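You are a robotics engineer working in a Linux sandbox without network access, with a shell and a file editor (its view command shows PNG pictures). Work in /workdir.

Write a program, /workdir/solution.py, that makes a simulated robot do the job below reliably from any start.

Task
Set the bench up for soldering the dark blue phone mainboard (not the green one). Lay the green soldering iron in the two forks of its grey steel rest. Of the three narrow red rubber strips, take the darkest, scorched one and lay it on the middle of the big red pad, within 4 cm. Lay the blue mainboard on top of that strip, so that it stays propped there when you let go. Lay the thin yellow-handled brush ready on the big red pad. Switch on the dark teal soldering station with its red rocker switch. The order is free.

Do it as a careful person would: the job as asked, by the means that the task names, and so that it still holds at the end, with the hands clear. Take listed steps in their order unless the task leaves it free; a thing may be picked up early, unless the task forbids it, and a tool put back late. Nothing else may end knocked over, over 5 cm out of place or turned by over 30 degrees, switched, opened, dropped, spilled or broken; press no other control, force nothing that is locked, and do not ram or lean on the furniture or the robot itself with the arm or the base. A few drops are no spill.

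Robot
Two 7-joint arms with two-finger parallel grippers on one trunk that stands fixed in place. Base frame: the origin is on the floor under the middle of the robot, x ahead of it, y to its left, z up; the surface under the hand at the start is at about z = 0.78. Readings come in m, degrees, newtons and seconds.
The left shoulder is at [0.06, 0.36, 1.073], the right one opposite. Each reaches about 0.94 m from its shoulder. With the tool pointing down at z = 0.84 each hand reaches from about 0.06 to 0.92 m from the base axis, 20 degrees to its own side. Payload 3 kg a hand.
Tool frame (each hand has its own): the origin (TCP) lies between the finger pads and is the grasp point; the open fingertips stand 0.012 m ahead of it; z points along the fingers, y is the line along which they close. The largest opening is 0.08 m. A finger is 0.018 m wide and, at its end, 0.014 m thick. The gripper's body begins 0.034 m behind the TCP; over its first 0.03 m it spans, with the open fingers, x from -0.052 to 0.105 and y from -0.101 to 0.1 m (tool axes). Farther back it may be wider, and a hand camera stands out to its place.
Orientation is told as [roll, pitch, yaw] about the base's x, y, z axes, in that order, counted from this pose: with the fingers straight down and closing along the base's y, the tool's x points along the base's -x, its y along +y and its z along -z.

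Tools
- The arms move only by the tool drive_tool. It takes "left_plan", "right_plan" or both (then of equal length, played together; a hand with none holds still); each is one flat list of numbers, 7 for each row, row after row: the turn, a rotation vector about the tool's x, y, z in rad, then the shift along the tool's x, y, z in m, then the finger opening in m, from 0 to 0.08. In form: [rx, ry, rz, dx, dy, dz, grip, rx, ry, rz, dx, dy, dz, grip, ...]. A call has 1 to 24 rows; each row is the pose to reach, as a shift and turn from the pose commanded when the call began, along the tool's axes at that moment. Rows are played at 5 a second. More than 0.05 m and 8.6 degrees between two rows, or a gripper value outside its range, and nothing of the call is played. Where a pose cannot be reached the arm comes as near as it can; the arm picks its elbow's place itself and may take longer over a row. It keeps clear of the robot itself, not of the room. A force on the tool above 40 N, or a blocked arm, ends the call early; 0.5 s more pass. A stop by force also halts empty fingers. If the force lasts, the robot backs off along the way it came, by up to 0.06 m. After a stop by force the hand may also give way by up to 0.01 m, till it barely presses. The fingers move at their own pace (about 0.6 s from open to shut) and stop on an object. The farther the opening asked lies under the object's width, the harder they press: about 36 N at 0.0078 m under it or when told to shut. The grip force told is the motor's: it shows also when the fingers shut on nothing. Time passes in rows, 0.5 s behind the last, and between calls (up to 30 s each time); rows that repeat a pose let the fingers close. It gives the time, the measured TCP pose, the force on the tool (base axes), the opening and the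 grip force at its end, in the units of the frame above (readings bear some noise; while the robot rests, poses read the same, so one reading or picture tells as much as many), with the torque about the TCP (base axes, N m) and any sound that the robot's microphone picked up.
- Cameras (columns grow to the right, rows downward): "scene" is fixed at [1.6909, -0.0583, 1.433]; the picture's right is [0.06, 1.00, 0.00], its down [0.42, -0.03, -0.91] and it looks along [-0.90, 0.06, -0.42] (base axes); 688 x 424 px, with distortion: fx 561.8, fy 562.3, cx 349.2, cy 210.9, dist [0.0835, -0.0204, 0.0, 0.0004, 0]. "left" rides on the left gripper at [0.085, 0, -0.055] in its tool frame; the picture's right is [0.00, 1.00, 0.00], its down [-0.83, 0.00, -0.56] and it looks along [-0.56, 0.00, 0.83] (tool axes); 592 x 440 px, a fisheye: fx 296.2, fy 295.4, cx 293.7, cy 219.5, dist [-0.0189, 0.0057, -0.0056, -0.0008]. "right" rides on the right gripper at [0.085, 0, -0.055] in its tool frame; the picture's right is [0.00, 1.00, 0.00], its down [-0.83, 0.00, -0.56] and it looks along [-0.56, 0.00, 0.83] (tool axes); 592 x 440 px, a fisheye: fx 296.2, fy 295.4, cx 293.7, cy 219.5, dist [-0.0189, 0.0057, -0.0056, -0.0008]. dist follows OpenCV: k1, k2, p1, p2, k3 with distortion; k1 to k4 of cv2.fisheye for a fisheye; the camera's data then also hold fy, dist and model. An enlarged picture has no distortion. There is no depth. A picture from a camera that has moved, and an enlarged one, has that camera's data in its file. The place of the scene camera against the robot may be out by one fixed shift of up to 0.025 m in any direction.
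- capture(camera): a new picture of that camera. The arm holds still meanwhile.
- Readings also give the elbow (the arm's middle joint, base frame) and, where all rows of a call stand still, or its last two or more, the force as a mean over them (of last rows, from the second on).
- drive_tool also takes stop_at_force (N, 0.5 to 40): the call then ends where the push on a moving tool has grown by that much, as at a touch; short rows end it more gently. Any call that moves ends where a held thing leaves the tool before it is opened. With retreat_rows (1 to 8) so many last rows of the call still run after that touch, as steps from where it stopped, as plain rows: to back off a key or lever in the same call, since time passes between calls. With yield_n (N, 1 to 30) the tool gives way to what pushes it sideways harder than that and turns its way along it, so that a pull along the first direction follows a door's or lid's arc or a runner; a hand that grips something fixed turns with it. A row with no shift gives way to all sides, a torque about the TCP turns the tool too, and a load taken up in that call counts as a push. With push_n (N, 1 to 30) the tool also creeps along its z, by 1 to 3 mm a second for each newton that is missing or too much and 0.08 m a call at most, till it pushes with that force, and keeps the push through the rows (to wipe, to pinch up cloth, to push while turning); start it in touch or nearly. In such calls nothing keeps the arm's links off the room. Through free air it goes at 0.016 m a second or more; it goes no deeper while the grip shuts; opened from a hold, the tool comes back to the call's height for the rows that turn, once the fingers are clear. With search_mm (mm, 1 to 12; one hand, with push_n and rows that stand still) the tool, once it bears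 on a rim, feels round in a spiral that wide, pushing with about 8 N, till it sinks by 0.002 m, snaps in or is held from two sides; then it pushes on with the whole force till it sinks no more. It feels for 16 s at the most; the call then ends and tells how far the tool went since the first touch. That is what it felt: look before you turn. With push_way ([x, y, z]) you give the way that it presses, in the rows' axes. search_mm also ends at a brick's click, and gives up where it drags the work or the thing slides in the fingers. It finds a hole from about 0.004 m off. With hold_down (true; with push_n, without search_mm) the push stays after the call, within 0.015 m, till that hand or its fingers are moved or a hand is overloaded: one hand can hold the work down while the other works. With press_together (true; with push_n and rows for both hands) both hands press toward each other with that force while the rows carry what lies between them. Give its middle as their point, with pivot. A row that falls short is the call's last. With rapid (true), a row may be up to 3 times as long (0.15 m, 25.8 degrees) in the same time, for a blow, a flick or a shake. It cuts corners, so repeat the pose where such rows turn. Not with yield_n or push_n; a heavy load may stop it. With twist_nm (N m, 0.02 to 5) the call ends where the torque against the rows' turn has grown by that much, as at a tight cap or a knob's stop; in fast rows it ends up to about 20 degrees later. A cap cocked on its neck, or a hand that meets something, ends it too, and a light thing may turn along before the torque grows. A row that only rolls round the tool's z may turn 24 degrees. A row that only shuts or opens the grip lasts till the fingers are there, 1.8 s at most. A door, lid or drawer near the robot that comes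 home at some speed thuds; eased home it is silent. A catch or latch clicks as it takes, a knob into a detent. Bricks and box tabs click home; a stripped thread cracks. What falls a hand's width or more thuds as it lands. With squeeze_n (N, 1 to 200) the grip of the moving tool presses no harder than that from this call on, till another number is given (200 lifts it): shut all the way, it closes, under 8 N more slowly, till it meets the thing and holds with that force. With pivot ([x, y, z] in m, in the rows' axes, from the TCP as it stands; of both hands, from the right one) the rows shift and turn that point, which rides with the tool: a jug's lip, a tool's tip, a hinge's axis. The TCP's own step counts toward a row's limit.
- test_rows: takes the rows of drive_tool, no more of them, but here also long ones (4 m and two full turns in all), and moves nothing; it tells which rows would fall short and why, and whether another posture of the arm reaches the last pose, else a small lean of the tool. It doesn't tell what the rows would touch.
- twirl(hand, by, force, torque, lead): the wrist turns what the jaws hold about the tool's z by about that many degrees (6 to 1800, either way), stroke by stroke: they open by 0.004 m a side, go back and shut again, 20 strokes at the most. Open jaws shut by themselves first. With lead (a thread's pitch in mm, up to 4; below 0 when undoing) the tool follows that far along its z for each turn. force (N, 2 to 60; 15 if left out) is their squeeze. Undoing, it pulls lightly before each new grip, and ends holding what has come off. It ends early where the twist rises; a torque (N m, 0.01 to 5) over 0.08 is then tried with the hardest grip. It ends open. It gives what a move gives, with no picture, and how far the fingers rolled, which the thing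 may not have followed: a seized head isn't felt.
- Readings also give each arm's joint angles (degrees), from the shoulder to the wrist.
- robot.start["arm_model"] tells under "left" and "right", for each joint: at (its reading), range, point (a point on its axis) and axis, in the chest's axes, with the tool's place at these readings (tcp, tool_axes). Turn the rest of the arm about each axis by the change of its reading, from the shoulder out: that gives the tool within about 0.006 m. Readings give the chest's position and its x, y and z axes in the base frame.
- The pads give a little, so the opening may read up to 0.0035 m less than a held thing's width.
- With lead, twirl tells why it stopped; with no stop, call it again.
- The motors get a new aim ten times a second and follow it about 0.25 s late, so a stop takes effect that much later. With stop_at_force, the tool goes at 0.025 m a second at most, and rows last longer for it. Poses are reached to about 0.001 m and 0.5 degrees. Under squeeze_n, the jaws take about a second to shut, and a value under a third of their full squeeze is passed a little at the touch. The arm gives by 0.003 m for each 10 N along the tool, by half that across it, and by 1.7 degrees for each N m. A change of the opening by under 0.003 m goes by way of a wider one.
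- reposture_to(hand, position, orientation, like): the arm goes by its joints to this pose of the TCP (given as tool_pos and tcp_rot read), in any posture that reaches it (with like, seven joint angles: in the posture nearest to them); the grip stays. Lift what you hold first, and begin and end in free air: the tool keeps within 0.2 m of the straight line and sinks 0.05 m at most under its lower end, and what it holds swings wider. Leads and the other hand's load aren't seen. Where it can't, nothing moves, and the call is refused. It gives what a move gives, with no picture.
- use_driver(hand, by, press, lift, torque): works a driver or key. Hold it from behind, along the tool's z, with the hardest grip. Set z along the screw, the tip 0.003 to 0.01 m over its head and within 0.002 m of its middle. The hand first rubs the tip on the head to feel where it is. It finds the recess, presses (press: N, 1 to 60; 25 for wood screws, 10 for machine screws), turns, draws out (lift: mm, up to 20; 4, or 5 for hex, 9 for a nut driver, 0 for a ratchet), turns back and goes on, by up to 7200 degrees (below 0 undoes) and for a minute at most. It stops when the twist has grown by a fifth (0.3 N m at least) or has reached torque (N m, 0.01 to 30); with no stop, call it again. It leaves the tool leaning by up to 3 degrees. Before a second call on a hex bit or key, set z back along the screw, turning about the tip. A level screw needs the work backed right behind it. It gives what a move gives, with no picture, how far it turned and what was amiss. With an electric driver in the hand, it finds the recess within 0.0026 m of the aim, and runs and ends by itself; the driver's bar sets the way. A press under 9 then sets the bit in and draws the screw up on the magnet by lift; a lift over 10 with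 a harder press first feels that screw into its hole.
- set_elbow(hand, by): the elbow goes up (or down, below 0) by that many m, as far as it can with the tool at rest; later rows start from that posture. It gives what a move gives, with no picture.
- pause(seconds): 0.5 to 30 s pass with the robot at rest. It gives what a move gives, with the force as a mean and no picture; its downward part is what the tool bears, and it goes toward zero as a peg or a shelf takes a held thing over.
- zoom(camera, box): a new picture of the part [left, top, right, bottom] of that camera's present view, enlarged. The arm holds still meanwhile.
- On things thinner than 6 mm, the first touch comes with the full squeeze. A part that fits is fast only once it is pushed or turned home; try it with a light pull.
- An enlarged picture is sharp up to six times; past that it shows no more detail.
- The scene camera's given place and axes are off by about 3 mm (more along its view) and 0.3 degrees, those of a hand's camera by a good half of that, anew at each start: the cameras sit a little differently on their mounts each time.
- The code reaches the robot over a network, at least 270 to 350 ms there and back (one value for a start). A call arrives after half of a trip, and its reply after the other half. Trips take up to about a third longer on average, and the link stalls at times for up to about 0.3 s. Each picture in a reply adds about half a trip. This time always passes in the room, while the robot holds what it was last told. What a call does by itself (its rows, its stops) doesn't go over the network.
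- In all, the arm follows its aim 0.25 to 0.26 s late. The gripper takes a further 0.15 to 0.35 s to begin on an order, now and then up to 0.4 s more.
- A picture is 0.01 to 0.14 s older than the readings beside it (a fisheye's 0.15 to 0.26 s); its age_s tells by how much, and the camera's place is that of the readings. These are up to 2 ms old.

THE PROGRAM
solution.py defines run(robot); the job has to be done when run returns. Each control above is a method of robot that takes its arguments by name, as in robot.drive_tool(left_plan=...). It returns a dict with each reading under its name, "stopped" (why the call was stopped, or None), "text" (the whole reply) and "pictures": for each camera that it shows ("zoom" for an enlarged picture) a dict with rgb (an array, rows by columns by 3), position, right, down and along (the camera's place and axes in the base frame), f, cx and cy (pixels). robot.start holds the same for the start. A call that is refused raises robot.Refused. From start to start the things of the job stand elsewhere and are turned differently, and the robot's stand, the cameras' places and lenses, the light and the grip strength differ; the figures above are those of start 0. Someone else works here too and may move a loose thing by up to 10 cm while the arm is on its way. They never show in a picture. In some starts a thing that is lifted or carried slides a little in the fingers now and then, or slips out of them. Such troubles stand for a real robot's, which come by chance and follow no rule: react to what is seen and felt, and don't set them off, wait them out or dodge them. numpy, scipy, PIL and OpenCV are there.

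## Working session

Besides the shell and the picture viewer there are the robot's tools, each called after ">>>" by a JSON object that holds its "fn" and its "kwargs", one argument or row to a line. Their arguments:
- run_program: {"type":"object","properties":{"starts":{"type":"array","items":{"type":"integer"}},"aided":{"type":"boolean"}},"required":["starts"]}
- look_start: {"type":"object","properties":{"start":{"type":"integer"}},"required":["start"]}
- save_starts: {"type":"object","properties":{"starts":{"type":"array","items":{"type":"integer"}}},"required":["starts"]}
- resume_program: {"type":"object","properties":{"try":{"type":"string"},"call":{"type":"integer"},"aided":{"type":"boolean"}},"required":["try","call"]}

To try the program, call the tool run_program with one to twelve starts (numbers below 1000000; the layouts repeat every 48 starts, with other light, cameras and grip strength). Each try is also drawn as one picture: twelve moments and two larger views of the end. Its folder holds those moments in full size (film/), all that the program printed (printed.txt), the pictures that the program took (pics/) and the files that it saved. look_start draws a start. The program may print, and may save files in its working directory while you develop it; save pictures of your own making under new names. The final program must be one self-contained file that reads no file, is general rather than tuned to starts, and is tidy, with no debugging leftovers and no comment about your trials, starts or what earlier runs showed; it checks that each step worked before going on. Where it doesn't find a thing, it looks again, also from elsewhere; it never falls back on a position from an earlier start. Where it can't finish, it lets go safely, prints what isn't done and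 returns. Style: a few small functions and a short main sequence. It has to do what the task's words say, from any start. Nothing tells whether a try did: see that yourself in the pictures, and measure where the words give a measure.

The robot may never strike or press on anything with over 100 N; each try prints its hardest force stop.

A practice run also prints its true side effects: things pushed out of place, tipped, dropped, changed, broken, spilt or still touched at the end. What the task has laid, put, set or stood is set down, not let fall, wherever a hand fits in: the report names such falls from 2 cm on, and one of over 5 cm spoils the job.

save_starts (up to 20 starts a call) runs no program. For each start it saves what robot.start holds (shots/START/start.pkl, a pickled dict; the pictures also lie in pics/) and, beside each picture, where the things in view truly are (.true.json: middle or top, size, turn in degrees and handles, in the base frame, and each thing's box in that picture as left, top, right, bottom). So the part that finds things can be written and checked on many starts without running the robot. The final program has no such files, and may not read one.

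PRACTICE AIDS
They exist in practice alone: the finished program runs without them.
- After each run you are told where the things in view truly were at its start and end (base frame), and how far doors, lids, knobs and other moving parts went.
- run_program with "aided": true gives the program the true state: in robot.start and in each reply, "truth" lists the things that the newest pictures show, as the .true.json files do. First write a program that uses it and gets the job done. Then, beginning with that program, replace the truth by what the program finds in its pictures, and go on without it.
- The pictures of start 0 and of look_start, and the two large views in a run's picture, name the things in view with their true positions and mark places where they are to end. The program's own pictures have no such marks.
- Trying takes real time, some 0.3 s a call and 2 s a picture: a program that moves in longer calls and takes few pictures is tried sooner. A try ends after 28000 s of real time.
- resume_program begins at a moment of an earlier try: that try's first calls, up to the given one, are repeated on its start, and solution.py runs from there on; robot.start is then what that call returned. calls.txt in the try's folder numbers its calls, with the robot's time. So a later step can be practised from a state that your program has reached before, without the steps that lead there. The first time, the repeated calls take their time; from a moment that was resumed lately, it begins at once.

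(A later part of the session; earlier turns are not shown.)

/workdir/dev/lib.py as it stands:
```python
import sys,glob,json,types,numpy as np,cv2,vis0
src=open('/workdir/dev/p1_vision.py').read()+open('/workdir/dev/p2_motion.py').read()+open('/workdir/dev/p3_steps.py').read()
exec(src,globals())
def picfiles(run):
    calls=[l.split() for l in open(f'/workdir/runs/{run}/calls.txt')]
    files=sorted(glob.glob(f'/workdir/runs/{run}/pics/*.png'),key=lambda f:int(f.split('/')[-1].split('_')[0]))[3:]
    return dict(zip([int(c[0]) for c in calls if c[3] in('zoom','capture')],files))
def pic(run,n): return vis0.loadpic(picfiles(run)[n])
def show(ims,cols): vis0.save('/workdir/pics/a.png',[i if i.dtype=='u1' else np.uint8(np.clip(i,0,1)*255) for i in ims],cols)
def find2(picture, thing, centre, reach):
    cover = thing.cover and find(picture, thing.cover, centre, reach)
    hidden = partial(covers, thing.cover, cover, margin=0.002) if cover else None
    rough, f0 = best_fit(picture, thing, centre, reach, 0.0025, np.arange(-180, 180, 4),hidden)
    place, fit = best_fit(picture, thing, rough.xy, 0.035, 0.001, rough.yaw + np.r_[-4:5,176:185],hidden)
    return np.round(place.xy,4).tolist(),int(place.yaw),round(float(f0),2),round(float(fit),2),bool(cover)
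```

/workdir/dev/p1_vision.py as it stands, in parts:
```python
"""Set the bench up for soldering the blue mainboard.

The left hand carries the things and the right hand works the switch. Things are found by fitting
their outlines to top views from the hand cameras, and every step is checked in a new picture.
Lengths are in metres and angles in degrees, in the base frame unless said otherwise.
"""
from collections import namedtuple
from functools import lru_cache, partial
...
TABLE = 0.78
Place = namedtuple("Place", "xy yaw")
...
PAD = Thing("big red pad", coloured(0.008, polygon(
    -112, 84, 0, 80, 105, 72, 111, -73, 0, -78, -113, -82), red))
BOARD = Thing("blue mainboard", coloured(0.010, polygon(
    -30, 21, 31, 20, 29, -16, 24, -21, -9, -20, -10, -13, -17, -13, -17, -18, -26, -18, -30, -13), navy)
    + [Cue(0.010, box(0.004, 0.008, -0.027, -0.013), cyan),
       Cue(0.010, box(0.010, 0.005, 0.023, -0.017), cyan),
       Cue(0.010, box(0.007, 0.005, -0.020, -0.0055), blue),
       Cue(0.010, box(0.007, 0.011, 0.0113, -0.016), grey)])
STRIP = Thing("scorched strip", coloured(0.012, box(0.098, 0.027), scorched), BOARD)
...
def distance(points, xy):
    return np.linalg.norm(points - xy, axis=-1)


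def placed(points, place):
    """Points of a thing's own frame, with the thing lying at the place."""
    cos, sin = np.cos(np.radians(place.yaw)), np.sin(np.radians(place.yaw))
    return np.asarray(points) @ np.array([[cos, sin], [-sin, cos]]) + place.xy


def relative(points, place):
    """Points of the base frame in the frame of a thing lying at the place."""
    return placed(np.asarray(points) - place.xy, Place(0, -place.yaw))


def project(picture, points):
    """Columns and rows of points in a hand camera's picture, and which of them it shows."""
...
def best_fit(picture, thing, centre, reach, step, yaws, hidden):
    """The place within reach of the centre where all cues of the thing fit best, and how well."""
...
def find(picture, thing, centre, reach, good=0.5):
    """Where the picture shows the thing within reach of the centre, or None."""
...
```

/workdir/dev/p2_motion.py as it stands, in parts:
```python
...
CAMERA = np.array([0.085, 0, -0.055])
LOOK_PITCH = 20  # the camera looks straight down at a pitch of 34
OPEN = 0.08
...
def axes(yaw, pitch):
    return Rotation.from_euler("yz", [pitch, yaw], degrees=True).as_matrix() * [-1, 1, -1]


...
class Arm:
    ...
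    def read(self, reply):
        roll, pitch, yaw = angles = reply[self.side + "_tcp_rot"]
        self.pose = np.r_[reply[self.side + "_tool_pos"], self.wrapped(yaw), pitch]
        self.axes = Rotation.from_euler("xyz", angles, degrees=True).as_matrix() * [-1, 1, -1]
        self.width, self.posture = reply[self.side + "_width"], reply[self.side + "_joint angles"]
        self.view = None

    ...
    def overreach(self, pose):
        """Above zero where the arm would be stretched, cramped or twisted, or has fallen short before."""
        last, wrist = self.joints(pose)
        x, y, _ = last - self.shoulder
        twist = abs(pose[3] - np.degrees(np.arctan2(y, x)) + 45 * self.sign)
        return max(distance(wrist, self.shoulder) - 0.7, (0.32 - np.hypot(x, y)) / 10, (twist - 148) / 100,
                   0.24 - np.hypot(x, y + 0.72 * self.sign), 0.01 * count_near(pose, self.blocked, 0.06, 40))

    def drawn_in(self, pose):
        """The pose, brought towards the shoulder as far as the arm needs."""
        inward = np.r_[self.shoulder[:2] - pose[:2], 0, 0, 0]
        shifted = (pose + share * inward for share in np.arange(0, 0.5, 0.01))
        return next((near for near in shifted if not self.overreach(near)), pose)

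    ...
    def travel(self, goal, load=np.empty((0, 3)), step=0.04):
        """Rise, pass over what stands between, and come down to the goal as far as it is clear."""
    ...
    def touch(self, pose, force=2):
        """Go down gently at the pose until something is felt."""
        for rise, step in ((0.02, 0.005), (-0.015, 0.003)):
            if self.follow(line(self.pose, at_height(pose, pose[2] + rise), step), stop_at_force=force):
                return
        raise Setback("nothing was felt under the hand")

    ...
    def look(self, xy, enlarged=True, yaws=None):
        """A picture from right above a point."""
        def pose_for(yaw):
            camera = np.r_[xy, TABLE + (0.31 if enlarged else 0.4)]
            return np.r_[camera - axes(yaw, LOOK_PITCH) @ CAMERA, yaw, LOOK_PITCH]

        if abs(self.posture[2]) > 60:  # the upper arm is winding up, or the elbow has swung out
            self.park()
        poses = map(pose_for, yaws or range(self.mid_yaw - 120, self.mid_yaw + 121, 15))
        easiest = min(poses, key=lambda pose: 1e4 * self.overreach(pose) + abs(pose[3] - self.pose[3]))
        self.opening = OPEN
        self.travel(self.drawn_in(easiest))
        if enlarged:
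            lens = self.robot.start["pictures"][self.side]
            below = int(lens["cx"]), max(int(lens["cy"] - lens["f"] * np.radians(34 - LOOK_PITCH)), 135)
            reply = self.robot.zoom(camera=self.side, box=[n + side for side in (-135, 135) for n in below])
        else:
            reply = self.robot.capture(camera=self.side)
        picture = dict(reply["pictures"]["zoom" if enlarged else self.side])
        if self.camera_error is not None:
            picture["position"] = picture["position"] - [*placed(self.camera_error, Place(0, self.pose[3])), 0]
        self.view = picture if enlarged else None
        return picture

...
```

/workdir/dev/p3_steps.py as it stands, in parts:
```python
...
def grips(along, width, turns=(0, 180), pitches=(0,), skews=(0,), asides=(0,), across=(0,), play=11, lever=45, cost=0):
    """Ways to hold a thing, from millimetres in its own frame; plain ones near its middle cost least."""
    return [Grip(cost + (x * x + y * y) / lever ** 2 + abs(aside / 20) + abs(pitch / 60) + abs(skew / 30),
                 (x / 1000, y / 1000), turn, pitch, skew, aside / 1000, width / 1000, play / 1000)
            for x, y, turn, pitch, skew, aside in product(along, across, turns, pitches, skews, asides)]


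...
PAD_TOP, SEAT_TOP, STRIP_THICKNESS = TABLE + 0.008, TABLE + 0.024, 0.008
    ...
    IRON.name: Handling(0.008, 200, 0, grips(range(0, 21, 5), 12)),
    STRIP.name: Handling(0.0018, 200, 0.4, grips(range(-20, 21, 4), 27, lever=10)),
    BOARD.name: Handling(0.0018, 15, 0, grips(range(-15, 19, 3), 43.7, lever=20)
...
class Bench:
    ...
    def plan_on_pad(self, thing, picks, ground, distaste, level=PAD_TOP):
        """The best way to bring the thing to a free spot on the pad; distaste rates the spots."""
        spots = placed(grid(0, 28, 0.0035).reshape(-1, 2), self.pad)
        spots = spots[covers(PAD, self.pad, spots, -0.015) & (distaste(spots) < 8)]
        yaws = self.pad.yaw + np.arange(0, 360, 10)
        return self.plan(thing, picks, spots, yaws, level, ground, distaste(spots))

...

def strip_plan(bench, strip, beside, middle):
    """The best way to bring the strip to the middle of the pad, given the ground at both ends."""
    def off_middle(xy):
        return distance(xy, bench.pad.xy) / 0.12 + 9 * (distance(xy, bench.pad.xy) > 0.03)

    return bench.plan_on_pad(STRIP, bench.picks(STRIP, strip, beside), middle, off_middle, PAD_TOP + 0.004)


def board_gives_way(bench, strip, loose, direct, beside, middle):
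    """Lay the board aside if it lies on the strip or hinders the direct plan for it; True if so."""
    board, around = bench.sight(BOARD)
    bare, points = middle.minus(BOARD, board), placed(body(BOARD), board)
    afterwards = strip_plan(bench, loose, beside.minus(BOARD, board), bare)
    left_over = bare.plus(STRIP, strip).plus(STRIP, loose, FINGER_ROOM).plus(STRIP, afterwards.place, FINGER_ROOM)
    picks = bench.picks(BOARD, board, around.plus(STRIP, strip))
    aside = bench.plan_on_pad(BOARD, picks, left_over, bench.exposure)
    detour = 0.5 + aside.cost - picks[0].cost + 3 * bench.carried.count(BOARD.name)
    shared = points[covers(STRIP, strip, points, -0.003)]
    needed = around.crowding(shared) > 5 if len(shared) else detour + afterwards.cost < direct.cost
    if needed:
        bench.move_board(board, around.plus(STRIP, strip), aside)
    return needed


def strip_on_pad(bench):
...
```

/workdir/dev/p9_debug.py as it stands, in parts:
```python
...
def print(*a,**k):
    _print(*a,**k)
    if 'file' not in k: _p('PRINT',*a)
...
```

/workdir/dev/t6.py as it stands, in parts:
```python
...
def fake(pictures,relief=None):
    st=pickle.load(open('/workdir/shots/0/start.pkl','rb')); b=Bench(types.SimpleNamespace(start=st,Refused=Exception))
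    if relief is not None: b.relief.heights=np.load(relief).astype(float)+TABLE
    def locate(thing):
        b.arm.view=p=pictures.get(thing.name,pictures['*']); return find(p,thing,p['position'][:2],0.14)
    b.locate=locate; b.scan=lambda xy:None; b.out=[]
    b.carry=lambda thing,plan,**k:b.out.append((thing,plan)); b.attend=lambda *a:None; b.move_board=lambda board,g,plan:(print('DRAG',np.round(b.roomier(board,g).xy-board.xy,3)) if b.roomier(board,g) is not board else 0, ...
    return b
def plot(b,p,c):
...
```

```bash
cd /workdir; python - <<'E'
import re
p='dev/p3_steps.py'; s=open(p).read()
s=s.replace("grips(range(-20, 21, 4), 27, lever=10))","grips(range(-20, 21, 4), 27, play=14, lever=10))")
old=s[s.index("def strip_plan"):s.index("def board_gives_way")]
new='''def strip_plan(bench, strip, beside, middle):
    """The best way to bring the strip to the middle of the pad, given the ground at both ends."""
    def off_middle(xy):
        return distance(xy, bench.pad.xy) / 0.12 + 9 * (distance(xy, bench.pad.xy) > 0.03)

    outward = -np.sign(relative(bench.pad.xy, strip)[1])  # shutting must not shove the strip against the pad
    picks = bench.picks(STRIP, Place(placed([0, 0.003 * outward], strip), strip.yaw), beside)
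    return bench.plan_on_pad(STRIP, picks, middle, off_middle, PAD_TOP + 0.004)


'''
s=s.replace(old,new); open(p,'w').write(s)
p='dev/p2_motion.py'; s=open(p).read()
s=s.replace("((0.02, 0.005), (-0.015, 0.003))","((0.016, 0.005), (-0.015, 0.002))"); open(p,'w').write(s)
p='dev/p1_vision.py'; s=open(p).read()
old=s[:s.index('from collections')]
new='''"""Set the bench up for soldering the blue mainboard.

Things are found by fitting their outlines to top views from the hand cameras. Each is picked up by
the arm that reaches it best, set down by touch, and checked in a new picture.
Lengths are in metres and angles in degrees, in the base frame unless said otherwise.
"""
'''
s=s.replace(old,new); open(p,'w').write(s)
E
awk 'length>115{print FILENAME": "FNR": "length}' dev/p[123]_*.py; cat dev/t21.py | head -40; cat dev/make.py
```

```text
dev/p1_vision.py: 255: 116
dev/p3_steps.py: 4: 118
dev/p3_steps.py: 8: 119
dev/p3_steps.py: 30: 118
dev/p3_steps.py: 56: 117
from t6 import *
import re
ims=[]
for R in [f'018_start{s}' for s in(9,10,11,15)]+[f'016_start{s}' for s in(0,1,5,13)]+[f'021_start{s}' for s in (2,3,4,7,8,12,14)]:
    L=open(f'../runs/{R}/log.txt').read().split('\n'); i=[i for i,l in enumerate(L) if 'plan scorched' in l or 'SLID' in l or ('CARRY' in l and 'iron' not in l)][0]
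    last=lambda name:[l for l in L[:i] if 'fit '+name in l and 'zoom' in l][-1]
    P={k:pic(R,int(last(n).split()[1][1:])) for k,n in(('*','big red pad'),(STRIP.name,'scorched'),(BOARD.name,'blue'))}
    b=fake(P,f'../runs/{R}/relief.npy'); b.pad=find(P['*'],PAD,P['*']['position'][:2],0.1)
    if R.endswith('start3'): b.arm=b.spare
    out=[]; pl=b.plan_on_pad
    def spy(thing,*a):
        r=pl(thing,*a); out.append((thing,r)); return r
    b.plan_on_pad=spy; strip_on_pad(b); th=b.out[0][0]
    print(R,['%.2f'%o[1].cost for o in out],'->',th.name if th else 'slide',[o[1].grip.spot for o in out])
    b.out=out[1:] if th is BOARD else out[:1]; ims.append(plot(b,P['*'],b.pad.xy+[0,0.02])[70:330,20:400])
show(ims,3)
import sys
parts=['p1_vision.py','p2_motion.py','p3_steps.py']+(['p9_debug.py'] if 'dbg' in sys.argv else [])
open('/workdir/solution.py','w').write(''.join(open('/workdir/dev/'+p).read() for p in parts))
```

```bash
cd /workdir/dev; cat t6.py | head -50; cat > t32.py <<'E'
from t6 import *
import re
ims=[]
for R in [f'025_start{s}' for s in(20,21,22,23,24,25,26,27,51,53,57,59)]:
    L=open(f'../runs/{R}/log.txt').read().split('\n'); i=[i for i,l in enumerate(L) if 'CARRY' in l and 'scorched' in l][0]
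    last=lambda name:[l for l in L[:i] if 'fit '+name in l and 'zoom' in l][-1]
    P={k:pic(R,int(last(n).split()[1][1:])) for k,n in(('*','big red pad'),(STRIP.name,'scorched'),(BOARD.name,'blue'))}
    b=fake(P,f'../runs/{R}/relief.npy'); b.pad=find(P['*'],PAD,P['*']['position'][:2],0.1)
    if 'right' in L[i]: b.arm=b.spare
    out=[]; pl=b.plan_on_pad
    def spy(thing,*a):
        r=pl(thing,*a); out.append((thing,r,a[0][0].cost)); return r
    b.plan_on_pad=spy; strip_on_pad(b); th=b.out[0][0]
    print(R,L[i].split()[6:9],['%.2f/%.2f'%(o[1].cost,o[2]) for o in out],'->',th.name if th else 'slide',[o[1].grip.spot for o in out])
    b.out=out[1:] if th is BOARD else out[:1]; b.out=[o[:2] for o in b.out]; ims.append(plot(b,P[STRIP.name],b.pad.xy+[0,0.06])[70:330,20:400])
show(ims,3)
E
python t32.py
```

```text
from lib import *
import time,pickle
class Stop(Exception): pass
def draw(im,c,res,pts,col):
    for q in np.int32(np.rint((pts-c)/res+(len(im)-1)/2)):
        if (q>=0).all() and (q<len(im)-1).all(): im[q[0]:q[0]+2,q[1]:q[1]+2]=col
def fake(pictures,relief=None):
    st=pickle.load(open('/workdir/shots/0/start.pkl','rb')); b=Bench(types.SimpleNamespace(start=st,Refused=Exception))
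    if relief is not None: b.relief.heights=np.load(relief).astype(float)+TABLE
    def locate(thing):
        b.arm.view=p=pictures.get(thing.name,pictures['*']); return find(p,thing,p['position'][:2],0.14)
    b.locate=locate; b.scan=lambda xy:None; b.out=[]
    b.carry=lambda thing,plan,**k:b.out.append((thing,plan)); b.attend=lambda *a:None; b.move_board=lambda board,g,plan:(print('DRAG',np.round(b.roomier(board,g).xy-board.xy,3)) if b.roomier(board,g) is not board else 0,b.out.append((BOARD,plan))); b.slide=lambda *a:b.out.append((None,None))
    return b
def plot(b,p,c):
    res=0.0008; xy=grid(c,200,res); im=top_view(p,xy,0.008)[0]; g=ground_in(p,b.pad)
    t=g.taken[tuple(np.int32((xy-g.xy[0,0])*1000+.5).clip(0,400).transpose(2,0,1))]; im[t]=im[t]*0.5+[0,0.25,0]
    for thing,plan in b.out:
        if not thing: print('slide'); continue
        print(thing.name,'%.2f'%plan.cost,tuple(plan.grip)[1:],np.round(plan.start,3),np.round(plan.goal,3),np.round(plan.goal[:2]-b.pad.xy,3))
        draw(im,c,res,placed(fingertips(gap(plan.grip)),Place(plan.start[:2],plan.start[3])),(1,1,0))
        G=Place(plan.goal[:2],plan.goal[3]); draw(im,c,res,placed(fingertips(plan.grip.width+0.01),G),(1,1,1))
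        draw(im,c,res,placed(relative(body(thing),Place(plan.grip.spot,plan.grip.turn)),G),(0,1,1))
    return im
if __name__=='__main__':
    R='010_start0'; ims=[]
    for step,pp in((strip_on_pad,{'*':243,STRIP.name:245}),(strip_on_pad,{'*':259,STRIP.name:261}),(strip_on_pad,{'*':271,STRIP.name:273}),(board_on_strip,{'*':287})):
        P={k:pic(R,n) for k,n in pp.items()}; b=fake(P,f'../runs/{R}/relief.npy'); b.pad=Place(np.array([0.371,0.019]),-92); t0=time.time(); step(b); print('%.1fs'%(time.time()-t0))
        ims.append(plot(b,P['*'],b.pad.xy))
    b.out=[]; ims.append(plot(b,pic(R,261),np.array([0.41,0.14])))
    h=np.load(f'../runs/{R}/relief.npy').astype('f4')[50:290,120:360]; ims.append(cv2.resize(cv2.applyColorMap(np.uint8(np.clip(np.sqrt(h.clip(0)/0.25)*255,0,255)),cv2.COLORMAP_TURBO)[...,::-1],(401,401),interpolation=0))
    show(ims,3)
025_start20 ['2.52', '((0.008,', '0.0),'] ['3.10/1.90', '2.98/1.90', '6.42/0.50'] -> scorched strip [(0.008, 0.0), (0.008, 0.0), (-0.003, 0.0)]
scorched strip 3.10 ((0.008, 0.0), 180, 0, 0, 0.0, 0.027, 0.014) [ 0.353  0.099  0.8   -1.     0.   ] [ 3.45e-01 -1.30e-02  8.04e-01 -9.10e+01  0.00e+00] [-0.028  0.019]
025_start21 ['3.72', '((0.008,', '0.0),'] ['3.72/1.90', '2.98/1.90', '2.22/0.43'] -> scorched strip [(0.008, 0.0), (0.008, 0.0), (0.0, 0.0)]
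scorched strip 3.72 ((0.008, 0.0), 0, 0, 0, 0.0, 0.027, 0.014) [  0.353   0.197   0.8   181.      0.   ] [3.43e-01 7.50e-02 8.04e-01 9.80e+01 0.00e+00] [-0.029  0.009]
025_start22 ['2.48', '((0.008,', '0.0),'] ['2.44/1.48', '2.37/1.48', '2.68/0.34'] -> scorched strip [(0.008, 0.0), (0.008, 0.0), (0.006, 0.0)]
scorched strip 2.44 ((0.008, 0.0), 180, 0, 0, 0.0, 0.027, 0.014) [ 0.351  0.148  0.8   -1.     0.   ] [ 3.44e-01  3.70e-02  8.04e-01 -9.20e+01  0.00e+00] [-0.027  0.019]
025_start23 ['2.97', '((0.008,', '0.0),'] ['3.05/1.90', '2.95/1.90', '4.28/0.58'] -> scorched strip [(0.008, 0.0), (0.008, 0.0), (0.006, 0.0)]
scorched strip 3.05 ((0.008, 0.0), 0, 0, 0, 0.0, 0.027, 0.014) [3.03e-01 1.47e-01 8.00e-01 1.81e+02 0.00e+00] [2.96e-01 3.20e-02 8.04e-01 8.80e+01 0.00e+00] [-0.027  0.016]
025_start24 ['2.30', '((-0.008,', '0.0),'] ['2.25/1.25', '2.19/1.25', '3.59/0.45'] -> scorched strip [(-0.008, 0.0), (-0.008, 0.0), (0.009, 0.0)]
scorched strip 2.25 ((-0.008, 0.0), 0, 0, 0, 0.0, 0.027, 0.014) [ 0.351  0.148  0.8   -2.     0.   ] [ 3.46e-01  3.50e-02  8.04e-01 -9.20e+01  0.00e+00] [-0.027  0.016]
025_start25 ['2.87', '((0.008,', '0.0),'] ['2.83/1.48', '2.42/1.48', '2.42/0.44'] -> scorched strip [(0.008, 0.0), (0.008, 0.0), (0.009, 0.0)]
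scorched strip 2.83 ((0.008, 0.0), 180, 0, 0, 0.0, 0.027, 0.014) [ 0.349  0.149  0.8   -1.     0.   ] [ 3.43e-01  3.40e-02  8.04e-01 -9.20e+01  0.00e+00] [-0.027  0.016]
025_start26 ['2.56', '((-0.008,', '0.0),'] ['2.47/1.30', '2.26/1.30', '3.77/0.54'] -> scorched strip [(-0.008, 0.0), (-0.008, 0.0), (0.009, 0.0)]
scorched strip 2.47 ((-0.008, 0.0), 180, 0, 0, 0.0, 0.027, 0.014) [ 2.98e-01  9.80e-02  8.00e-01 -1.82e+02  0.00e+00] [ 2.88e-01 -4.50e-02  8.04e-01 -1.21e+02  0.00e+00] [-0.032 -0.013]
025_start27 ['2.34', '((-0.008,', '0.0),'] ['2.34/1.30', '2.26/1.30', '3.62/0.51'] -> scorched strip [(-0.008, 0.0), (-0.008, 0.0), (0.009, 0.0)]
scorched strip 2.34 ((-0.008, 0.0), 0, 0, 0, 0.0, 0.027, 0.014) [ 0.348  0.1    0.8   -3.     0.   ] [ 3.44e-01 -1.00e-02  8.04e-01 -9.20e+01  0.00e+00] [-0.027  0.019]
025_start51 ['11.66', '((0.0,', '0.0),'] ['6.34/4.89', '5.97/4.89', '1.32/0.20'] -> scorched strip [(0.004, 0.0), (0.004, 0.0), (-0.006, 0.0)]
scorched strip 6.34 ((0.004, 0.0), 0, 0, 0, 0.0, 0.027, 0.014) [ 3.78e-01 -4.00e-03  8.00e-01  1.79e+02  0.00e+00] [ 0.344  0.113  0.804 68.     0.   ] [-0.027 -0.006]
025_start53 ['2.20', '((0.004,', '0.0),'] ['2.57/1.20', '2.37/1.20', '6.80/2.01'] -> scorched strip [(0.008, 0.0), (0.008, 0.0), (0.0, 0.0)]
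scorched strip 2.57 ((0.008, 0.0), 0, 0, 0, 0.0, 0.027, 0.014) [ 3.95e-01  1.48e-01  8.00e-01 -1.81e+02  0.00e+00] [ 3.88e-01  1.10e-02  8.04e-01 -1.12e+02  0.00e+00] [-0.031 -0.006]
025_start57 ['2.60', '((0.008,', '0.0),'] ['2.62/1.30', '2.28/1.30', '4.76/1.11'] -> scorched strip [(0.008, 0.0), (0.008, 0.0), (-0.012, 0.0)]
scorched strip 2.62 ((0.008, 0.0), 180, 0, 0, 0.0, 0.027, 0.014) [ 0.348  0.148  0.8   -1.     0.   ] [ 3.41e-01  3.80e-02  8.04e-01 -8.20e+01  0.00e+00] [-0.029  0.019]
025_start59 ['2.19', '((-0.008,', '0.0),'] ['2.23/1.30', '2.21/1.30', '4.08/0.77'] -> scorched strip [(-0.008, 0.0), (-0.008, 0.0), (-0.012, 0.0)]
scorched strip 2.23 ((-0.008, 0.0), 0, 0, 0, 0.0, 0.027, 0.014) [ 0.3    0.147  0.8   -3.     0.   ] [2.93e-01 1.00e-02 8.04e-01 6.80e+01 0.00e+00] [-0.031 -0.006]
```

```bash
cd /workdir; grep -v "  at " runs/025_start51/log.txt | sed -n 1,110p | cut -c1-190
```

```text
   4.1 #2 PARKED right [0.48, -0.5, 1.2, 0.1, -0.3] [19.0, -26.0, -31.0, 122.0, -13.0, 81.0, -7.0]
  14.8 #7   fit station's switch wide [0.605, -0.0675] 0 0.79  
  23.9 #11   fit big red pad wide [0.3715, 0.121] -91 0.70  
  23.9 #11   fit blue mainboard wide [0.396, 0.201] 91 0.66  
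  23.9 #11   fit scorched strip wide [0.4105, 0.2475] -2 0.79 M 
  23.9 #11   fit blue mainboard wide [0.396, 0.201] 91 0.66  
  23.9 #11   fit soldering iron wide [0.319, 0.0415] -101 0.73  
  23.9 #11   fit iron's rest wide [0.3465, -0.104] 89 0.60  
  43.8 #15   fit yellow brush wide [0.8355, 0.531] 128 0.52  
  58.4 #21   fit big red pad zoom [0.3715, 0.119] -92 0.74  
  62.3 #23   fit big red pad zoom [0.3705, 0.119] -92 0.74  
  71.2 #26   fit big red pad zoom [0.37, 0.119] -92 0.74  
  71.2 #26 camera error left [-2.41481457e-04  6.47047613e-05]
  75.8 #28   fit iron's rest zoom [0.3455, -0.104] -91 0.65  
  80.5 #30   fit soldering iron zoom [0.317, 0.041] -101 0.76  
  80.5 #30 CARRY left soldering iron 1.74 ((0.02, 0.0), 0, 0, 0, 0.0, 0.012, 0.011) [0.313, 0.021, 0.8, -101.0, 0.0] [0.345, -0.124, 0.816, -91.0, 0.0]
  93.3 #34 touch [0.3133, 0.0212, 0.8003, -101.1, -0.1] off [0.1, -0.2, 0.3]
  94.9 #35 jaws 0 0.0115
  96.4 #36 jaws 0 0.0106
 104.1 #39 touch [0.3451, -0.1243, 0.8166, -90.9, 0.3] off [-0.1, -0.3, 0.6]
 107.3 #41 jaws 0.0206 0.0207
 112.9 #44   fit iron's rest zoom [0.3455, -0.104] -91 0.63  
 112.9 #44   fit soldering iron zoom [0.3406, -0.1008] -91 0.71  
 118.6 #46   fit big red pad zoom [0.3705, 0.1185] -92 0.77  
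 118.6 #46   fit blue mainboard zoom [0.395, 0.201] 91 0.70  
 123.6 #48   fit blue mainboard zoom [0.3955, 0.202] 89 0.70  
 123.6 #48   fit scorched strip zoom [0.409, 0.2455] -181 0.84 M 
 123.6 #48   plan scorched strip 3.18 ((0.008, 0.0), 0, 0, 0)
 123.6 #48   fit blue mainboard zoom [0.395, 0.202] 89 0.71  
 123.6 #48   plan scorched strip 2.57 ((0.008, 0.0), 0, 0, 0)
 123.6 #48   plan blue mainboard 3.85 ((0.006, 0.0), 180, 0, 0)
 141.0 #53 SLID [0.3571, 0.2453]
 147.3 #55 PARKED left [0.48, 0.5, 1.2, 0.0, -0.1] [-5.0, -22.0, -11.0, 122.0, -4.0, 79.0, -15.0]
 154.1 #58   fit big red pad zoom [0.372, 0.12] -92 0.76  
 158.1 #60   fit big red pad zoom [0.372, 0.119] -92 0.77  
 166.9 #63   fit big red pad zoom [0.3715, 0.119] -92 0.76  
 166.9 #63 camera error right [2.41481457e-04 6.47047613e-05]
 170.4 #65   fit big red pad zoom [0.3715, 0.119] -92 0.76  
 170.4 #65   fit blue mainboard zoom [0.395, 0.2] 90 0.69  
 176.1 #67   fit blue mainboard zoom [0.3936, 0.1993] 94 0.61  
 176.1 #67   fit scorched strip zoom [0.3576, 0.2438] -180 0.81 M 
 180.2 #69   fit blue mainboard zoom [0.3936, 0.1988] 93 0.62  
 180.2 #69   fit scorched strip zoom [0.3571, 0.2433] -180 0.81 M 
 180.2 #69   plan scorched strip 11.66 ((0.0, 0.0), 0, 0, 0)
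 186.2 #71   fit blue mainboard zoom [0.395, 0.2005] 90 0.70  
 186.2 #71   plan scorched strip 11.23 ((0.0, 0.0), 0, 0, 0)
 186.2 #71   plan blue mainboard 2.04 ((0.009, 0.0), 0, 0, 0)
 186.2 #71 CARRY right scorched strip 11.66 ((0.0, 0.0), 0, 0, 0, 0.0, 0.027, 0.011) [0.357, 0.243, 0.8, 180.0, 0.0] [0.343, 0.109, 0.804, 248.0, 0.0]
 198.2 #74 touch [0.3578, 0.2417, 0.8026, 179.9, 0.1] off [0.7, -1.6, 2.6]
 198.2 #74 PRINT strip_on_pad: a finger came down on something at the scorched strip
 205.0 #78   fit big red pad zoom [0.3715, 0.119] -92 0.76  
 205.0 #78   fit blue mainboard zoom [0.395, 0.2] 90 0.69  
 210.3 #80   fit blue mainboard zoom [0.3956, 0.2008] 89 0.67  
 210.3 #80   fit scorched strip zoom [0.3586, 0.2448] -181 0.93 M 
 210.3 #80   plan scorched strip 3.80 ((0.008, 0.0), 180, 0, 0)
 210.3 #80   fit blue mainboard zoom [0.395, 0.2005] 90 0.68  
 210.3 #80   plan scorched strip 2.89 ((0.008, 0.0), 180, 0, 0)
 210.3 #80   plan blue mainboard 2.91 ((0.009, 0.0), 0, 0, 0)
 210.3 #80 CARRY right scorched strip 3.80 ((0.008, 0.0), 180, 0, 0, 0.0, 0.027, 0.011) [0.351, 0.245, 0.8, -1.0, 0.0] [0.34, 0.102, 0.804, 68.0, 0.0]
 228.4 #84 touch [0.3498, 0.2464, 0.8001, -1.1, 0.2] off [-0.8, 1.4, 0.1]
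 230.0 #85 jaws 0 0.0263
 231.5 #86 jaws 0 0.0252
 239.8 #89 touch [0.341, 0.1024, 0.8055, 68.1, 0.0] off [0.8, 0.3, 1.5]
 242.4 #91 jaws 0.0352 0.0352
 247.5 #94   fit big red pad zoom [0.3715, 0.12] -91 0.79  
 247.5 #94   fit blue mainboard zoom [0.395, 0.2] 92 0.70  
 247.5 #94   fit blue mainboard zoom [0.395, 0.1999] 93 0.70  
 247.5 #94   fit scorched strip zoom [0.3435, 0.1099] -111 0.86 M 
 247.5 #94   fit blue mainboard zoom [0.395, 0.1999] 93 0.70  
 247.5 #94   fit scorched strip zoom [0.3435, 0.1099] -111 0.86 M 
 255.7 #96   fit blue mainboard zoom [0.395, 0.2005] 90 0.70  
 255.7 #96 CARRY right blue mainboard 2.61 ((0.003, 0.0), 0, 0, 0, 0.0, 0.0437, 0.011) [0.395, 0.204, 0.8, 90.0, 0.0] [0.337, 0.103, 0.808, 159.0, 0.0]
 265.8 #99 touch [0.3949, 0.2022, 0.8004, 89.8, -0.1] off [-0.1, -1.3, 0.4]
 267.3 #100 jaws 0 0.0428
 268.9 #101 jaws 0 0.042
 276.4 #104 touch [0.3374, 0.1034, 0.8091, 159.1, 0.2] off [-0.1, 0.8, 1.1]
 279.6 #106 jaws 0.0516 0.0514
 284.7 #109   fit blue mainboard zoom [0.3385, 0.1024] 160 0.72  
 284.7 #109   fit scorched strip zoom [0.3435, 0.1099] -111 0.79 M 
 284.7 #109   fit blue mainboard zoom [0.3389, 0.1019] 160 0.72  
 293.8 #111 PARKED right [0.48, -0.5, 1.2, -0.3, 0.0] [19.0, -26.0, -31.0, 122.0, -13.0, 81.0, -7.0]
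 299.2 #113   fit big red pad zoom [0.371, 0.12] -91 0.79  
 299.2 #113   fit blue mainboard zoom [0.3375, 0.1025] 160 0.72  
 299.2 #113   fit scorched strip zoom [0.3435, 0.11] -111 0.76 M 
 307.0 #115   fit yellow brush zoom [0.834, 0.5325] -51 0.87  
 331.3 #126   fit yellow brush zoom [0.834, 0.532] -51 0.87  
 331.3 #126   plan yellow brush 7.19 ((0.0, 0.0), 0, 0, 30)
 331.3 #126 CARRY left yellow brush 7.19 ((0.0, 0.0), 0, 0, 30, -0.024, 0.008, 0.011) [0.825, 0.51, 0.792, -21.0, 0.0] [0.373, 0.211, 0.8, -1.0, 0.0]
 357.6 #130 touch [0.8258, 0.5103, 0.7924, -21.0, 0.0] off [0.4, 0.7, 0.4]
 359.1 #131 jaws 0 0.0677
 360.6 #132 jaws 0 0.0069
 378.5 #137 touch [0.3722, 0.2107, 0.8019, -0.7, 0.0] off [-0.4, -0.3, 1.9]
 381.6 #139 jaws 0.0169 0.0168
 390.6 #142 PARKED left [0.48, 0.5, 1.2, 0.2, 0.1] [-4.0, -22.0, -12.0, 122.0, -5.0, 80.0, -14.0]
 397.4 #145   fit big red pad zoom [0.372, 0.119] -92 0.77  
 397.4 #145   fit blue mainboard zoom [0.3385, 0.1025] 160 0.73  
 397.4 #145   fit scorched strip zoom [0.3445, 0.11] -111 0.79 M 
 403.1 #147   fit yellow brush zoom [0.3682, 0.2122] -1 0.87  
 408.5 #149   fit station's switch zoom [0.606, -0.0675] -1 0.84  
 417.4 #152 !! [0.621, -0.0684, 0.845] [-0.2, 0.1, -0.9] 0.0 stopped in row 10 (right hand): the force on the tool changed by as much as was asked; the commanded pose now lies on the row's l
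 417.4 #152 touch [0.621, -0.0684, 0.845, -0.9, 0.1] off [2.0, -0.7, -0.0]
 422.4 #155   fit station's switch zoom [0.607, -0.0675] 0 0.84  
 427.3 #157   fit iron's rest zoom [0.347, -0.104] 89 0.69  
 427.3 #157   fit soldering iron zoom [0.3421, -0.1013] -91 0.73  
 433.8 #159   fit big red pad zoom [0.372, 0.119] -92 0.78  
 433.8 #159   fit blue mainboard zoom [0.3385, 0.1025] 160 0.73  
 433.8 #159   fit blue mainboard zoom [0.3385, 0.1024] 160 0.73  
 433.8 #159   fit scorched strip zoom [0.3445, 0.1099] -111 0.79 M 
 433.8 #159   fit blue mainboard zoom [0.3385, 0.1024] 160 0.73  
 433.8 #159   fit scorched strip zoom [0.3445, 0.1099] -111 0.79 M 
```

```bash
cd /workdir/dev; grep "  at " ../runs/025_start51/log.txt | sed -n 22,34p | cut -c1-150; cat > t33.py <<'E'
from lib import *
import re
# how well do the two other strips fit the scorched-strip template?
res=[]
for R in [f'025_start{s}' for s in(20,21,22,23,24,25,26,27,51,53,57,59)]:
    L=open(f'../runs/{R}/log.txt').read().split('\n')
    pad=[l for l in L if 'fit big red pad zoom' in l][-1]; c=np.array(eval(re.search(r'\[.*?\]',pad).group(0)))
    o=[]
    for n,f in picfiles(R).items():
        p=pic(R,n)
        for name,d in(('third',(0.018,-0.124)),('long',(0.08,0.165))):
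            xy=c+d
            if not project(p,[np.r_[xy,TABLE]])[2][0]: continue
            pl,fit=best_fit(p,STRIP,xy,0.012,0.001,np.arange(-6,7,2),None)
            o.append((round(float(fit),2),name,n,'wide' if p.get('model') else 'zoom'))
    true=[float(l.split()[9 if l.split()[5]=='zoom' else 9]) for l in L if 'fit scorched strip' in l]
    print(R,sorted(o)[::-1][:4],'true min',sorted(true)[:3],flush=True)
E
python t33.py
```

```text
 154.1 #57   at right [0.43, 0.12, 1.01, -0.4, 20.0] [45.0, 21.0, 4.0, 98.0, 14.0, 75.0, 43.0]
 158.1 #59   at right [0.43, 0.1, 1.01, -14.8, 20.1] [44.0, 17.0, 2.0, 105.0, 18.0, 69.0, 53.0]
 166.9 #62   at right [0.31, 0.14, 1.01, 164.8, 20.1] [45.0, 5.0, 23.0, 123.0, -28.0, 53.0, -80.0]
 170.4 #64   at right [0.31, 0.14, 1.01, 164.8, 20.1] [45.0, 5.0, 23.0, 123.0, -28.0, 53.0, -80.0]
 176.1 #66   at right [0.25, 0.11, 1.01, 120.1, 19.7] [49.0, 6.0, 24.0, 120.0, -18.0, 70.0, -38.0]
 180.2 #68   at right [0.25, 0.11, 1.01, 120.2, 20.2] [49.0, 6.0, 24.0, 120.0, -18.0, 70.0, -38.0]
 186.2 #70   at right [0.36, 0.25, 1.01, 119.8, 19.9] [56.0, 37.0, 18.0, 74.0, -26.0, 85.0, -43.0]
 194.2 #72   at right [0.36, 0.25, 0.83, 180.0, 0.0] [40.0, 44.0, 27.0, 97.0, -26.0, 46.0, -101.0]
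 201.5 #76   at right [0.36, 0.24, 0.83, 180.0, 0.1] [44.0, 42.0, 22.0, 98.0, -21.0, 45.0, -104.0]
 205.0 #77   at right [0.31, 0.12, 1.01, 180.1, 19.7] [40.0, -0.0, 26.0, 131.0, -26.0, 44.0, -96.0]
 210.3 #79   at right [0.28, 0.19, 1.01, 195.0, 20.2] [43.0, 9.0, 29.0, 122.0, -31.0, 43.0, -103.0]
 224.4 #82   at right [0.35, 0.24, 0.83, -0.8, -0.3] [59.0, 39.0, 6.0, 99.0, -6.0, 42.0, 68.0]
 235.7 #87   at right [0.34, 0.1, 0.84, 67.6, 0.3] [39.0, 22.0, 19.0, 129.0, -14.0, 31.0, 1.0]
025_start20 [(0.47, 'third', 77, 'zoom'), (0.42, 'third', 67, 'zoom'), (0.42, 'third', 46, 'zoom'), (0.41, 'third', 167, 'zoom')] true min [0.68, 0.68, 0.69]
025_start21 [(0.39, 'third', 63, 'zoom'), (0.39, 'third', 9, 'wide'), (0.38, 'third', 65, 'zoom'), (0.36, 'third', 44, 'zoom')] true min [0.7, 0.71, 0.71]
025_start22 [(0.37, 'third', 9, 'wide'), (0.36, 'third', 55, 'zoom'), (0.36, 'third', 46, 'zoom'), (0.36, 'third', 11, 'wide')] true min [0.72, 0.74, 0.75]
025_start23 [(0.41, 'third', 84, 'zoom'), (0.38, 'third', 44, 'zoom'), (0.36, 'third', 74, 'zoom'), (0.34, 'third', 127, 'wide')] true min [0.66, 0.66, 0.66]
025_start24 [(0.37, 'third', 73, 'zoom'), (0.35, 'third', 170, 'zoom'), (0.35, 'third', 63, 'zoom'), (0.35, 'third', 44, 'zoom')] true min [0.66, 0.66, 0.66]
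025_start25 [(0.38, 'third', 73, 'zoom'), (0.38, 'third', 44, 'zoom'), (0.36, 'third', 64, 'zoom'), (0.3, 'third', 165, 'zoom')] true min [0.74, 0.74, 0.76]
025_start26 [(0.44, 'third', 56, 'zoom'), (0.44, 'third', 31, 'zoom'), (0.43, 'third', 47, 'zoom'), (0.43, 'third', 45, 'zoom')] true min [0.73, 0.73, 0.73]
025_start27 [(0.41, 'third', 74, 'zoom'), (0.41, 'third', 64, 'zoom'), (0.37, 'third', 114, 'wide'), (0.37, 'third', 44, 'zoom')] true min [0.7, 0.7, 0.7]
025_start51 [(0.51, 'third', 67, 'zoom'), (0.5, 'third', 69, 'zoom'), (0.43, 'third', 65, 'zoom'), (0.42, 'third', 63, 'zoom')] true min [0.76, 0.79, 0.79]
025_start53 [(0.48, 'third', 61, 'zoom'), (0.44, 'third', 70, 'zoom'), (0.43, 'third', 44, 'zoom'), (0.39, 'third', 46, 'zoom')] true min [0.69, 0.69, 0.69]
025_start57 [(0.43, 'third', 55, 'zoom'), (0.43, 'third', 46, 'zoom'), (0.43, 'third', 30, 'zoom'), (0.41, 'third', 44, 'zoom')] true min [0.69, 0.69, 0.69]
025_start59 [(0.44, 'third', 48, 'zoom'), (0.44, 'third', 32, 'zoom'), (0.42, 'third', 46, 'zoom'), (0.42, 'third', 11, 'wide')] true min [0.63, 0.68, 0.68]
```

```bash
cd /workdir; grep -h "fit scorched strip zoom" runs/02[135]_*/log.txt | awk '{for(i=1;i<=NF;i++) if($i ~ /\]$/){print $(i+2); break}}' | sort | uniq -c | head -12; for t in "big red pad" "blue mainboard" "soldering iron" "iron's rest" "yellow brush" "station's switch"; do echo "$t: $(grep -h "fit $t zoom" runs/02[135]_*/log.txt | awk '{for(i=1;i<=NF;i++) if($i ~ /\]$/){print $(i+2); break}}' | sort | uniq -c | head -14 | awk '{printf "%s:%s ",$2,$1}')"; done
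python - <<'E'
p='dev/p2_motion.py'; s=open(p).read()
s=s.replace('''            return np.r_[camera - axes(yaw, LOOK_PITCH) @ CAMERA, yaw, LOOK_PITCH]

''','''            return np.r_[camera - axes(yaw, LOOK_PITCH) @ CAMERA, yaw, LOOK_PITCH]

        def effort(pose):
            near = self.drawn_in(pose)
            return 1e5 * self.overreach(near) + 4e3 * distance(near, pose) + abs(pose[3] - self.pose[3])

''')
s=s.replace('''        easiest = min(poses, key=lambda pose: 1e4 * self.overreach(pose) + abs(pose[3] - self.pose[3]))
        self.opening = OPEN
        self.travel(self.drawn_in(easiest))
''','''        self.opening = OPEN
        self.travel(self.drawn_in(min(poses, key=effort)))
''')
open(p,'w').write(s)
E
cat > dev/t34.py <<'E'
from t6 import *
b=fake({})
for arm,xy,y0 in ((b.spare,(0.357,0.245),165),(b.spare,(0.357,0.195),165),(b.arm,(0.357,0.245),-90),(b.arm,(0.30,0.2),-90),(b.arm,(0.92,0.3),-90),(b.arm,(0.85,0.55),-180),(b.arm,(0.35,-0.25),-90),(b.arm,(0.6,-0.2),-90)):
    arm.pose[3]=y0; t0=time.time()
    def pose_for(yaw): return np.r_[np.r_[xy,TABLE+.31]-axes(yaw,LOOK_PITCH)@CAMERA,yaw,LOOK_PITCH]
    def effort(pose):
        near=arm.drawn_in(pose); return 1e5*arm.overreach(near)+4e3*distance(near,pose)+abs(pose[3]-arm.pose[3])
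    P=list(map(pose_for,range(arm.mid_yaw-120,arm.mid_yaw+121,15)))
    new=min(P,key=effort); dt=time.time()-t0; old=min(P,key=lambda p:1e4*arm.overreach(p)+abs(p[3]-y0))
    print(arm.side,xy,[(p[3],round(distance(arm.drawn_in(p),p),3),round(arm.overreach(arm.drawn_in(p)),3)) for p in(old,new)],round(dt,2))
E
cd dev; python t34.py
```

```text
      1 0.49
      5 0.52
      1 0.60
      1 0.61
      4 0.63
      1 0.64
      8 0.66
     12 0.67
     18 0.68
     18 0.69
     20 0.70
     17 0.71
big red pad: 0.68:1 0.69:2 0.70:4 0.71:3 0.72:15 0.73:35 0.74:40 0.75:39 0.76:72 0.77:87 0.78:50 0.79:22 
blue mainboard: 0.40:1 0.41:1 0.56:1 0.57:5 0.58:5 0.59:4 0.60:2 0.61:5 0.62:5 0.63:3 0.64:4 0.65:8 0.66:3 0.67:12 
soldering iron: 0.70:1 0.71:9 0.72:14 0.73:20 0.74:9 0.75:7 0.76:11 0.77:10 0.78:2 0.79:1 
iron's rest: 0.63:2 0.64:2 0.65:11 0.66:11 0.67:18 0.68:14 0.69:14 0.70:6 0.71:6 
yellow brush: 0.76:1 0.77:2 0.78:2 0.79:1 0.81:3 0.82:7 0.83:4 0.84:15 0.85:23 0.86:19 0.87:37 0.88:14 0.89:5 
station's switch: 0.79:1 0.80:1 0.81:3 0.82:6 0.83:15 0.84:24 0.85:6 
right (0.357, 0.245) [(np.float64(120.0), np.float64(0.199), 0.0), (np.float64(105.0), np.float64(0.014), 0.0)] 0.01
right (0.357, 0.195) [(np.float64(195.0), np.float64(0.0), 0.0), (np.float64(195.0), np.float64(0.0), 0.0)] 0.0
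left (0.357, 0.245) [(np.float64(-90.0), np.float64(0.0), 0.0), (np.float64(-90.0), np.float64(0.0), 0.0)] 0.01
left (0.3, 0.2) [(np.float64(-90.0), np.float64(0.0), 0.0), (np.float64(-90.0), np.float64(0.0), 0.0)] 0.01
left (0.92, 0.3) [(np.float64(-150.0), np.float64(0.0), 0.0), (np.float64(-150.0), np.float64(0.0), 0.0)] 0.01
left (0.85, 0.55) [(np.float64(-165.0), np.float64(0.0), 0.0), (np.float64(-165.0), np.float64(0.0), 0.0)] 0.01
left (0.35, -0.25) [(np.float64(-15.0), np.float64(0.0), 0.0), (np.float64(-105.0), np.float64(0.014), 0.0)] 0.0
left (0.6, -0.2) [(np.float64(-150.0), np.float64(0.0), 0.0), (np.float64(-150.0), np.float64(0.0), 0.0)] 0.0
```

```bash
cd /workdir; grep "fit scorched strip zoom" runs/02[135]_*/log.txt | grep -E " 0\.(4|5|60|61)[0-9]? " | cut -c1-220; grep "fit blue mainboard zoom" runs/02[135]_*/log.txt | grep -E " 0\.(4|5)[0-9]? " | cut -c1-200 | awk 'NR%2==1'
```

```text
runs/021_start3/log.txt: 286.4 #120   fit scorched strip zoom [0.3598, 0.1461] -161 0.61 M err [-1.2, 0.1] truth [[0.361, 0.146, 0.792], 19.0, 0]
runs/021_start3/log.txt: 444.2 #174   fit scorched strip zoom [0.3595, 0.147] -161 0.60 M err [-1.5, 1.0] truth [[0.361, 0.146, 0.792], 19.0, 0]
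runs/021_start8/log.txt: 240.0 #99   fit scorched strip zoom [0.402, -0.0481] -169 0.52 M err [0.0, 1.9] truth [[0.402, -0.05, 0.792], 11.0, 1]
runs/021_start8/log.txt: 240.0 #99   fit scorched strip zoom [0.4015, -0.048] -169 0.52 M err [-0.5, 2.0] truth [[0.402, -0.05, 0.792], 11.0, 1]
runs/021_start8/log.txt: 315.1 #127   fit scorched strip zoom [0.4025, -0.049] -169 0.49 M err [0.5, 1.0] truth [[0.402, -0.05, 0.792], 11.0, 1]
runs/021_start8/log.txt: 388.4 #155   fit scorched strip zoom [0.402, -0.0496] -170 0.52 M err [0.0, 0.4] truth [[0.402, -0.05, 0.792], 11.0, 1]
runs/021_start8/log.txt: 388.4 #155   fit scorched strip zoom [0.402, -0.0496] 10 0.52 M err [0.0, 0.4] truth [[0.402, -0.05, 0.792], 11.0, 1]
runs/021_start8/log.txt: 388.4 #155   fit scorched strip zoom [0.402, -0.0495] -169 0.52 M err [0.0, 0.5] truth [[0.402, -0.05, 0.792], 11.0, 1]
runs/021_start3/log.txt: 215.8 #89   fit blue mainboard zoom [0.4778, 0.1167] 111 0.40  err [143.8, 71.7] truth [[0.334, 0.045, 0.79], -172.0, 0]
runs/021_start6/log.txt: 587.8 #235   fit blue mainboard zoom [0.4106, 0.0347] -96 0.59  err [-0.4, -1.3] truth [[0.411, 0.036, 0.79], -95.0, 0]
runs/021_start6/log.txt: 606.0 #243   fit blue mainboard zoom [0.4106, 0.0352] -96 0.59  err [-0.4, -0.8] truth [[0.411, 0.036, 0.79], -95.0, 0]
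runs/021_start6/log.txt: 624.3 #251   fit blue mainboard zoom [0.4116, 0.0357] -95 0.57  err [0.6, -0.3] truth [[0.411, 0.036, 0.79], -95.0, 0]
runs/021_start6/log.txt: 645.3 #259   fit blue mainboard zoom [0.4116, 0.0357] -95 0.58  err [0.6, -0.3] truth [[0.411, 0.036, 0.79], -95.0, 0]
runs/021_start6/log.txt: 663.9 #267   fit blue mainboard zoom [0.4116, 0.0357] -95 0.57  err [0.6, -0.3] truth [[0.411, 0.036, 0.79], -95.0, 0]
runs/021_start6/log.txt: 682.3 #275   fit blue mainboard zoom [0.4116, 0.0357] -95 0.58  err [0.6, -0.3] truth [[0.411, 0.036, 0.79], -95.0, 0]
runs/023_start13/log.txt: 187.9 #74   fit blue mainboard zoom [0.4685, 0.0776] 108 0.58  err [0.5, 2.6] truth [[0.468, 0.075, 0.79], 109.0, 0]
runs/025_start59/log.txt: 177.6 #69   fit blue mainboard zoom [0.4412, 0.0557] 132 0.41  
```

```bash
cd /workdir; python dev/make.py dbg; python -c "import ast;ast.parse(open('solution.py').read())"
```

```text
(no output)
```

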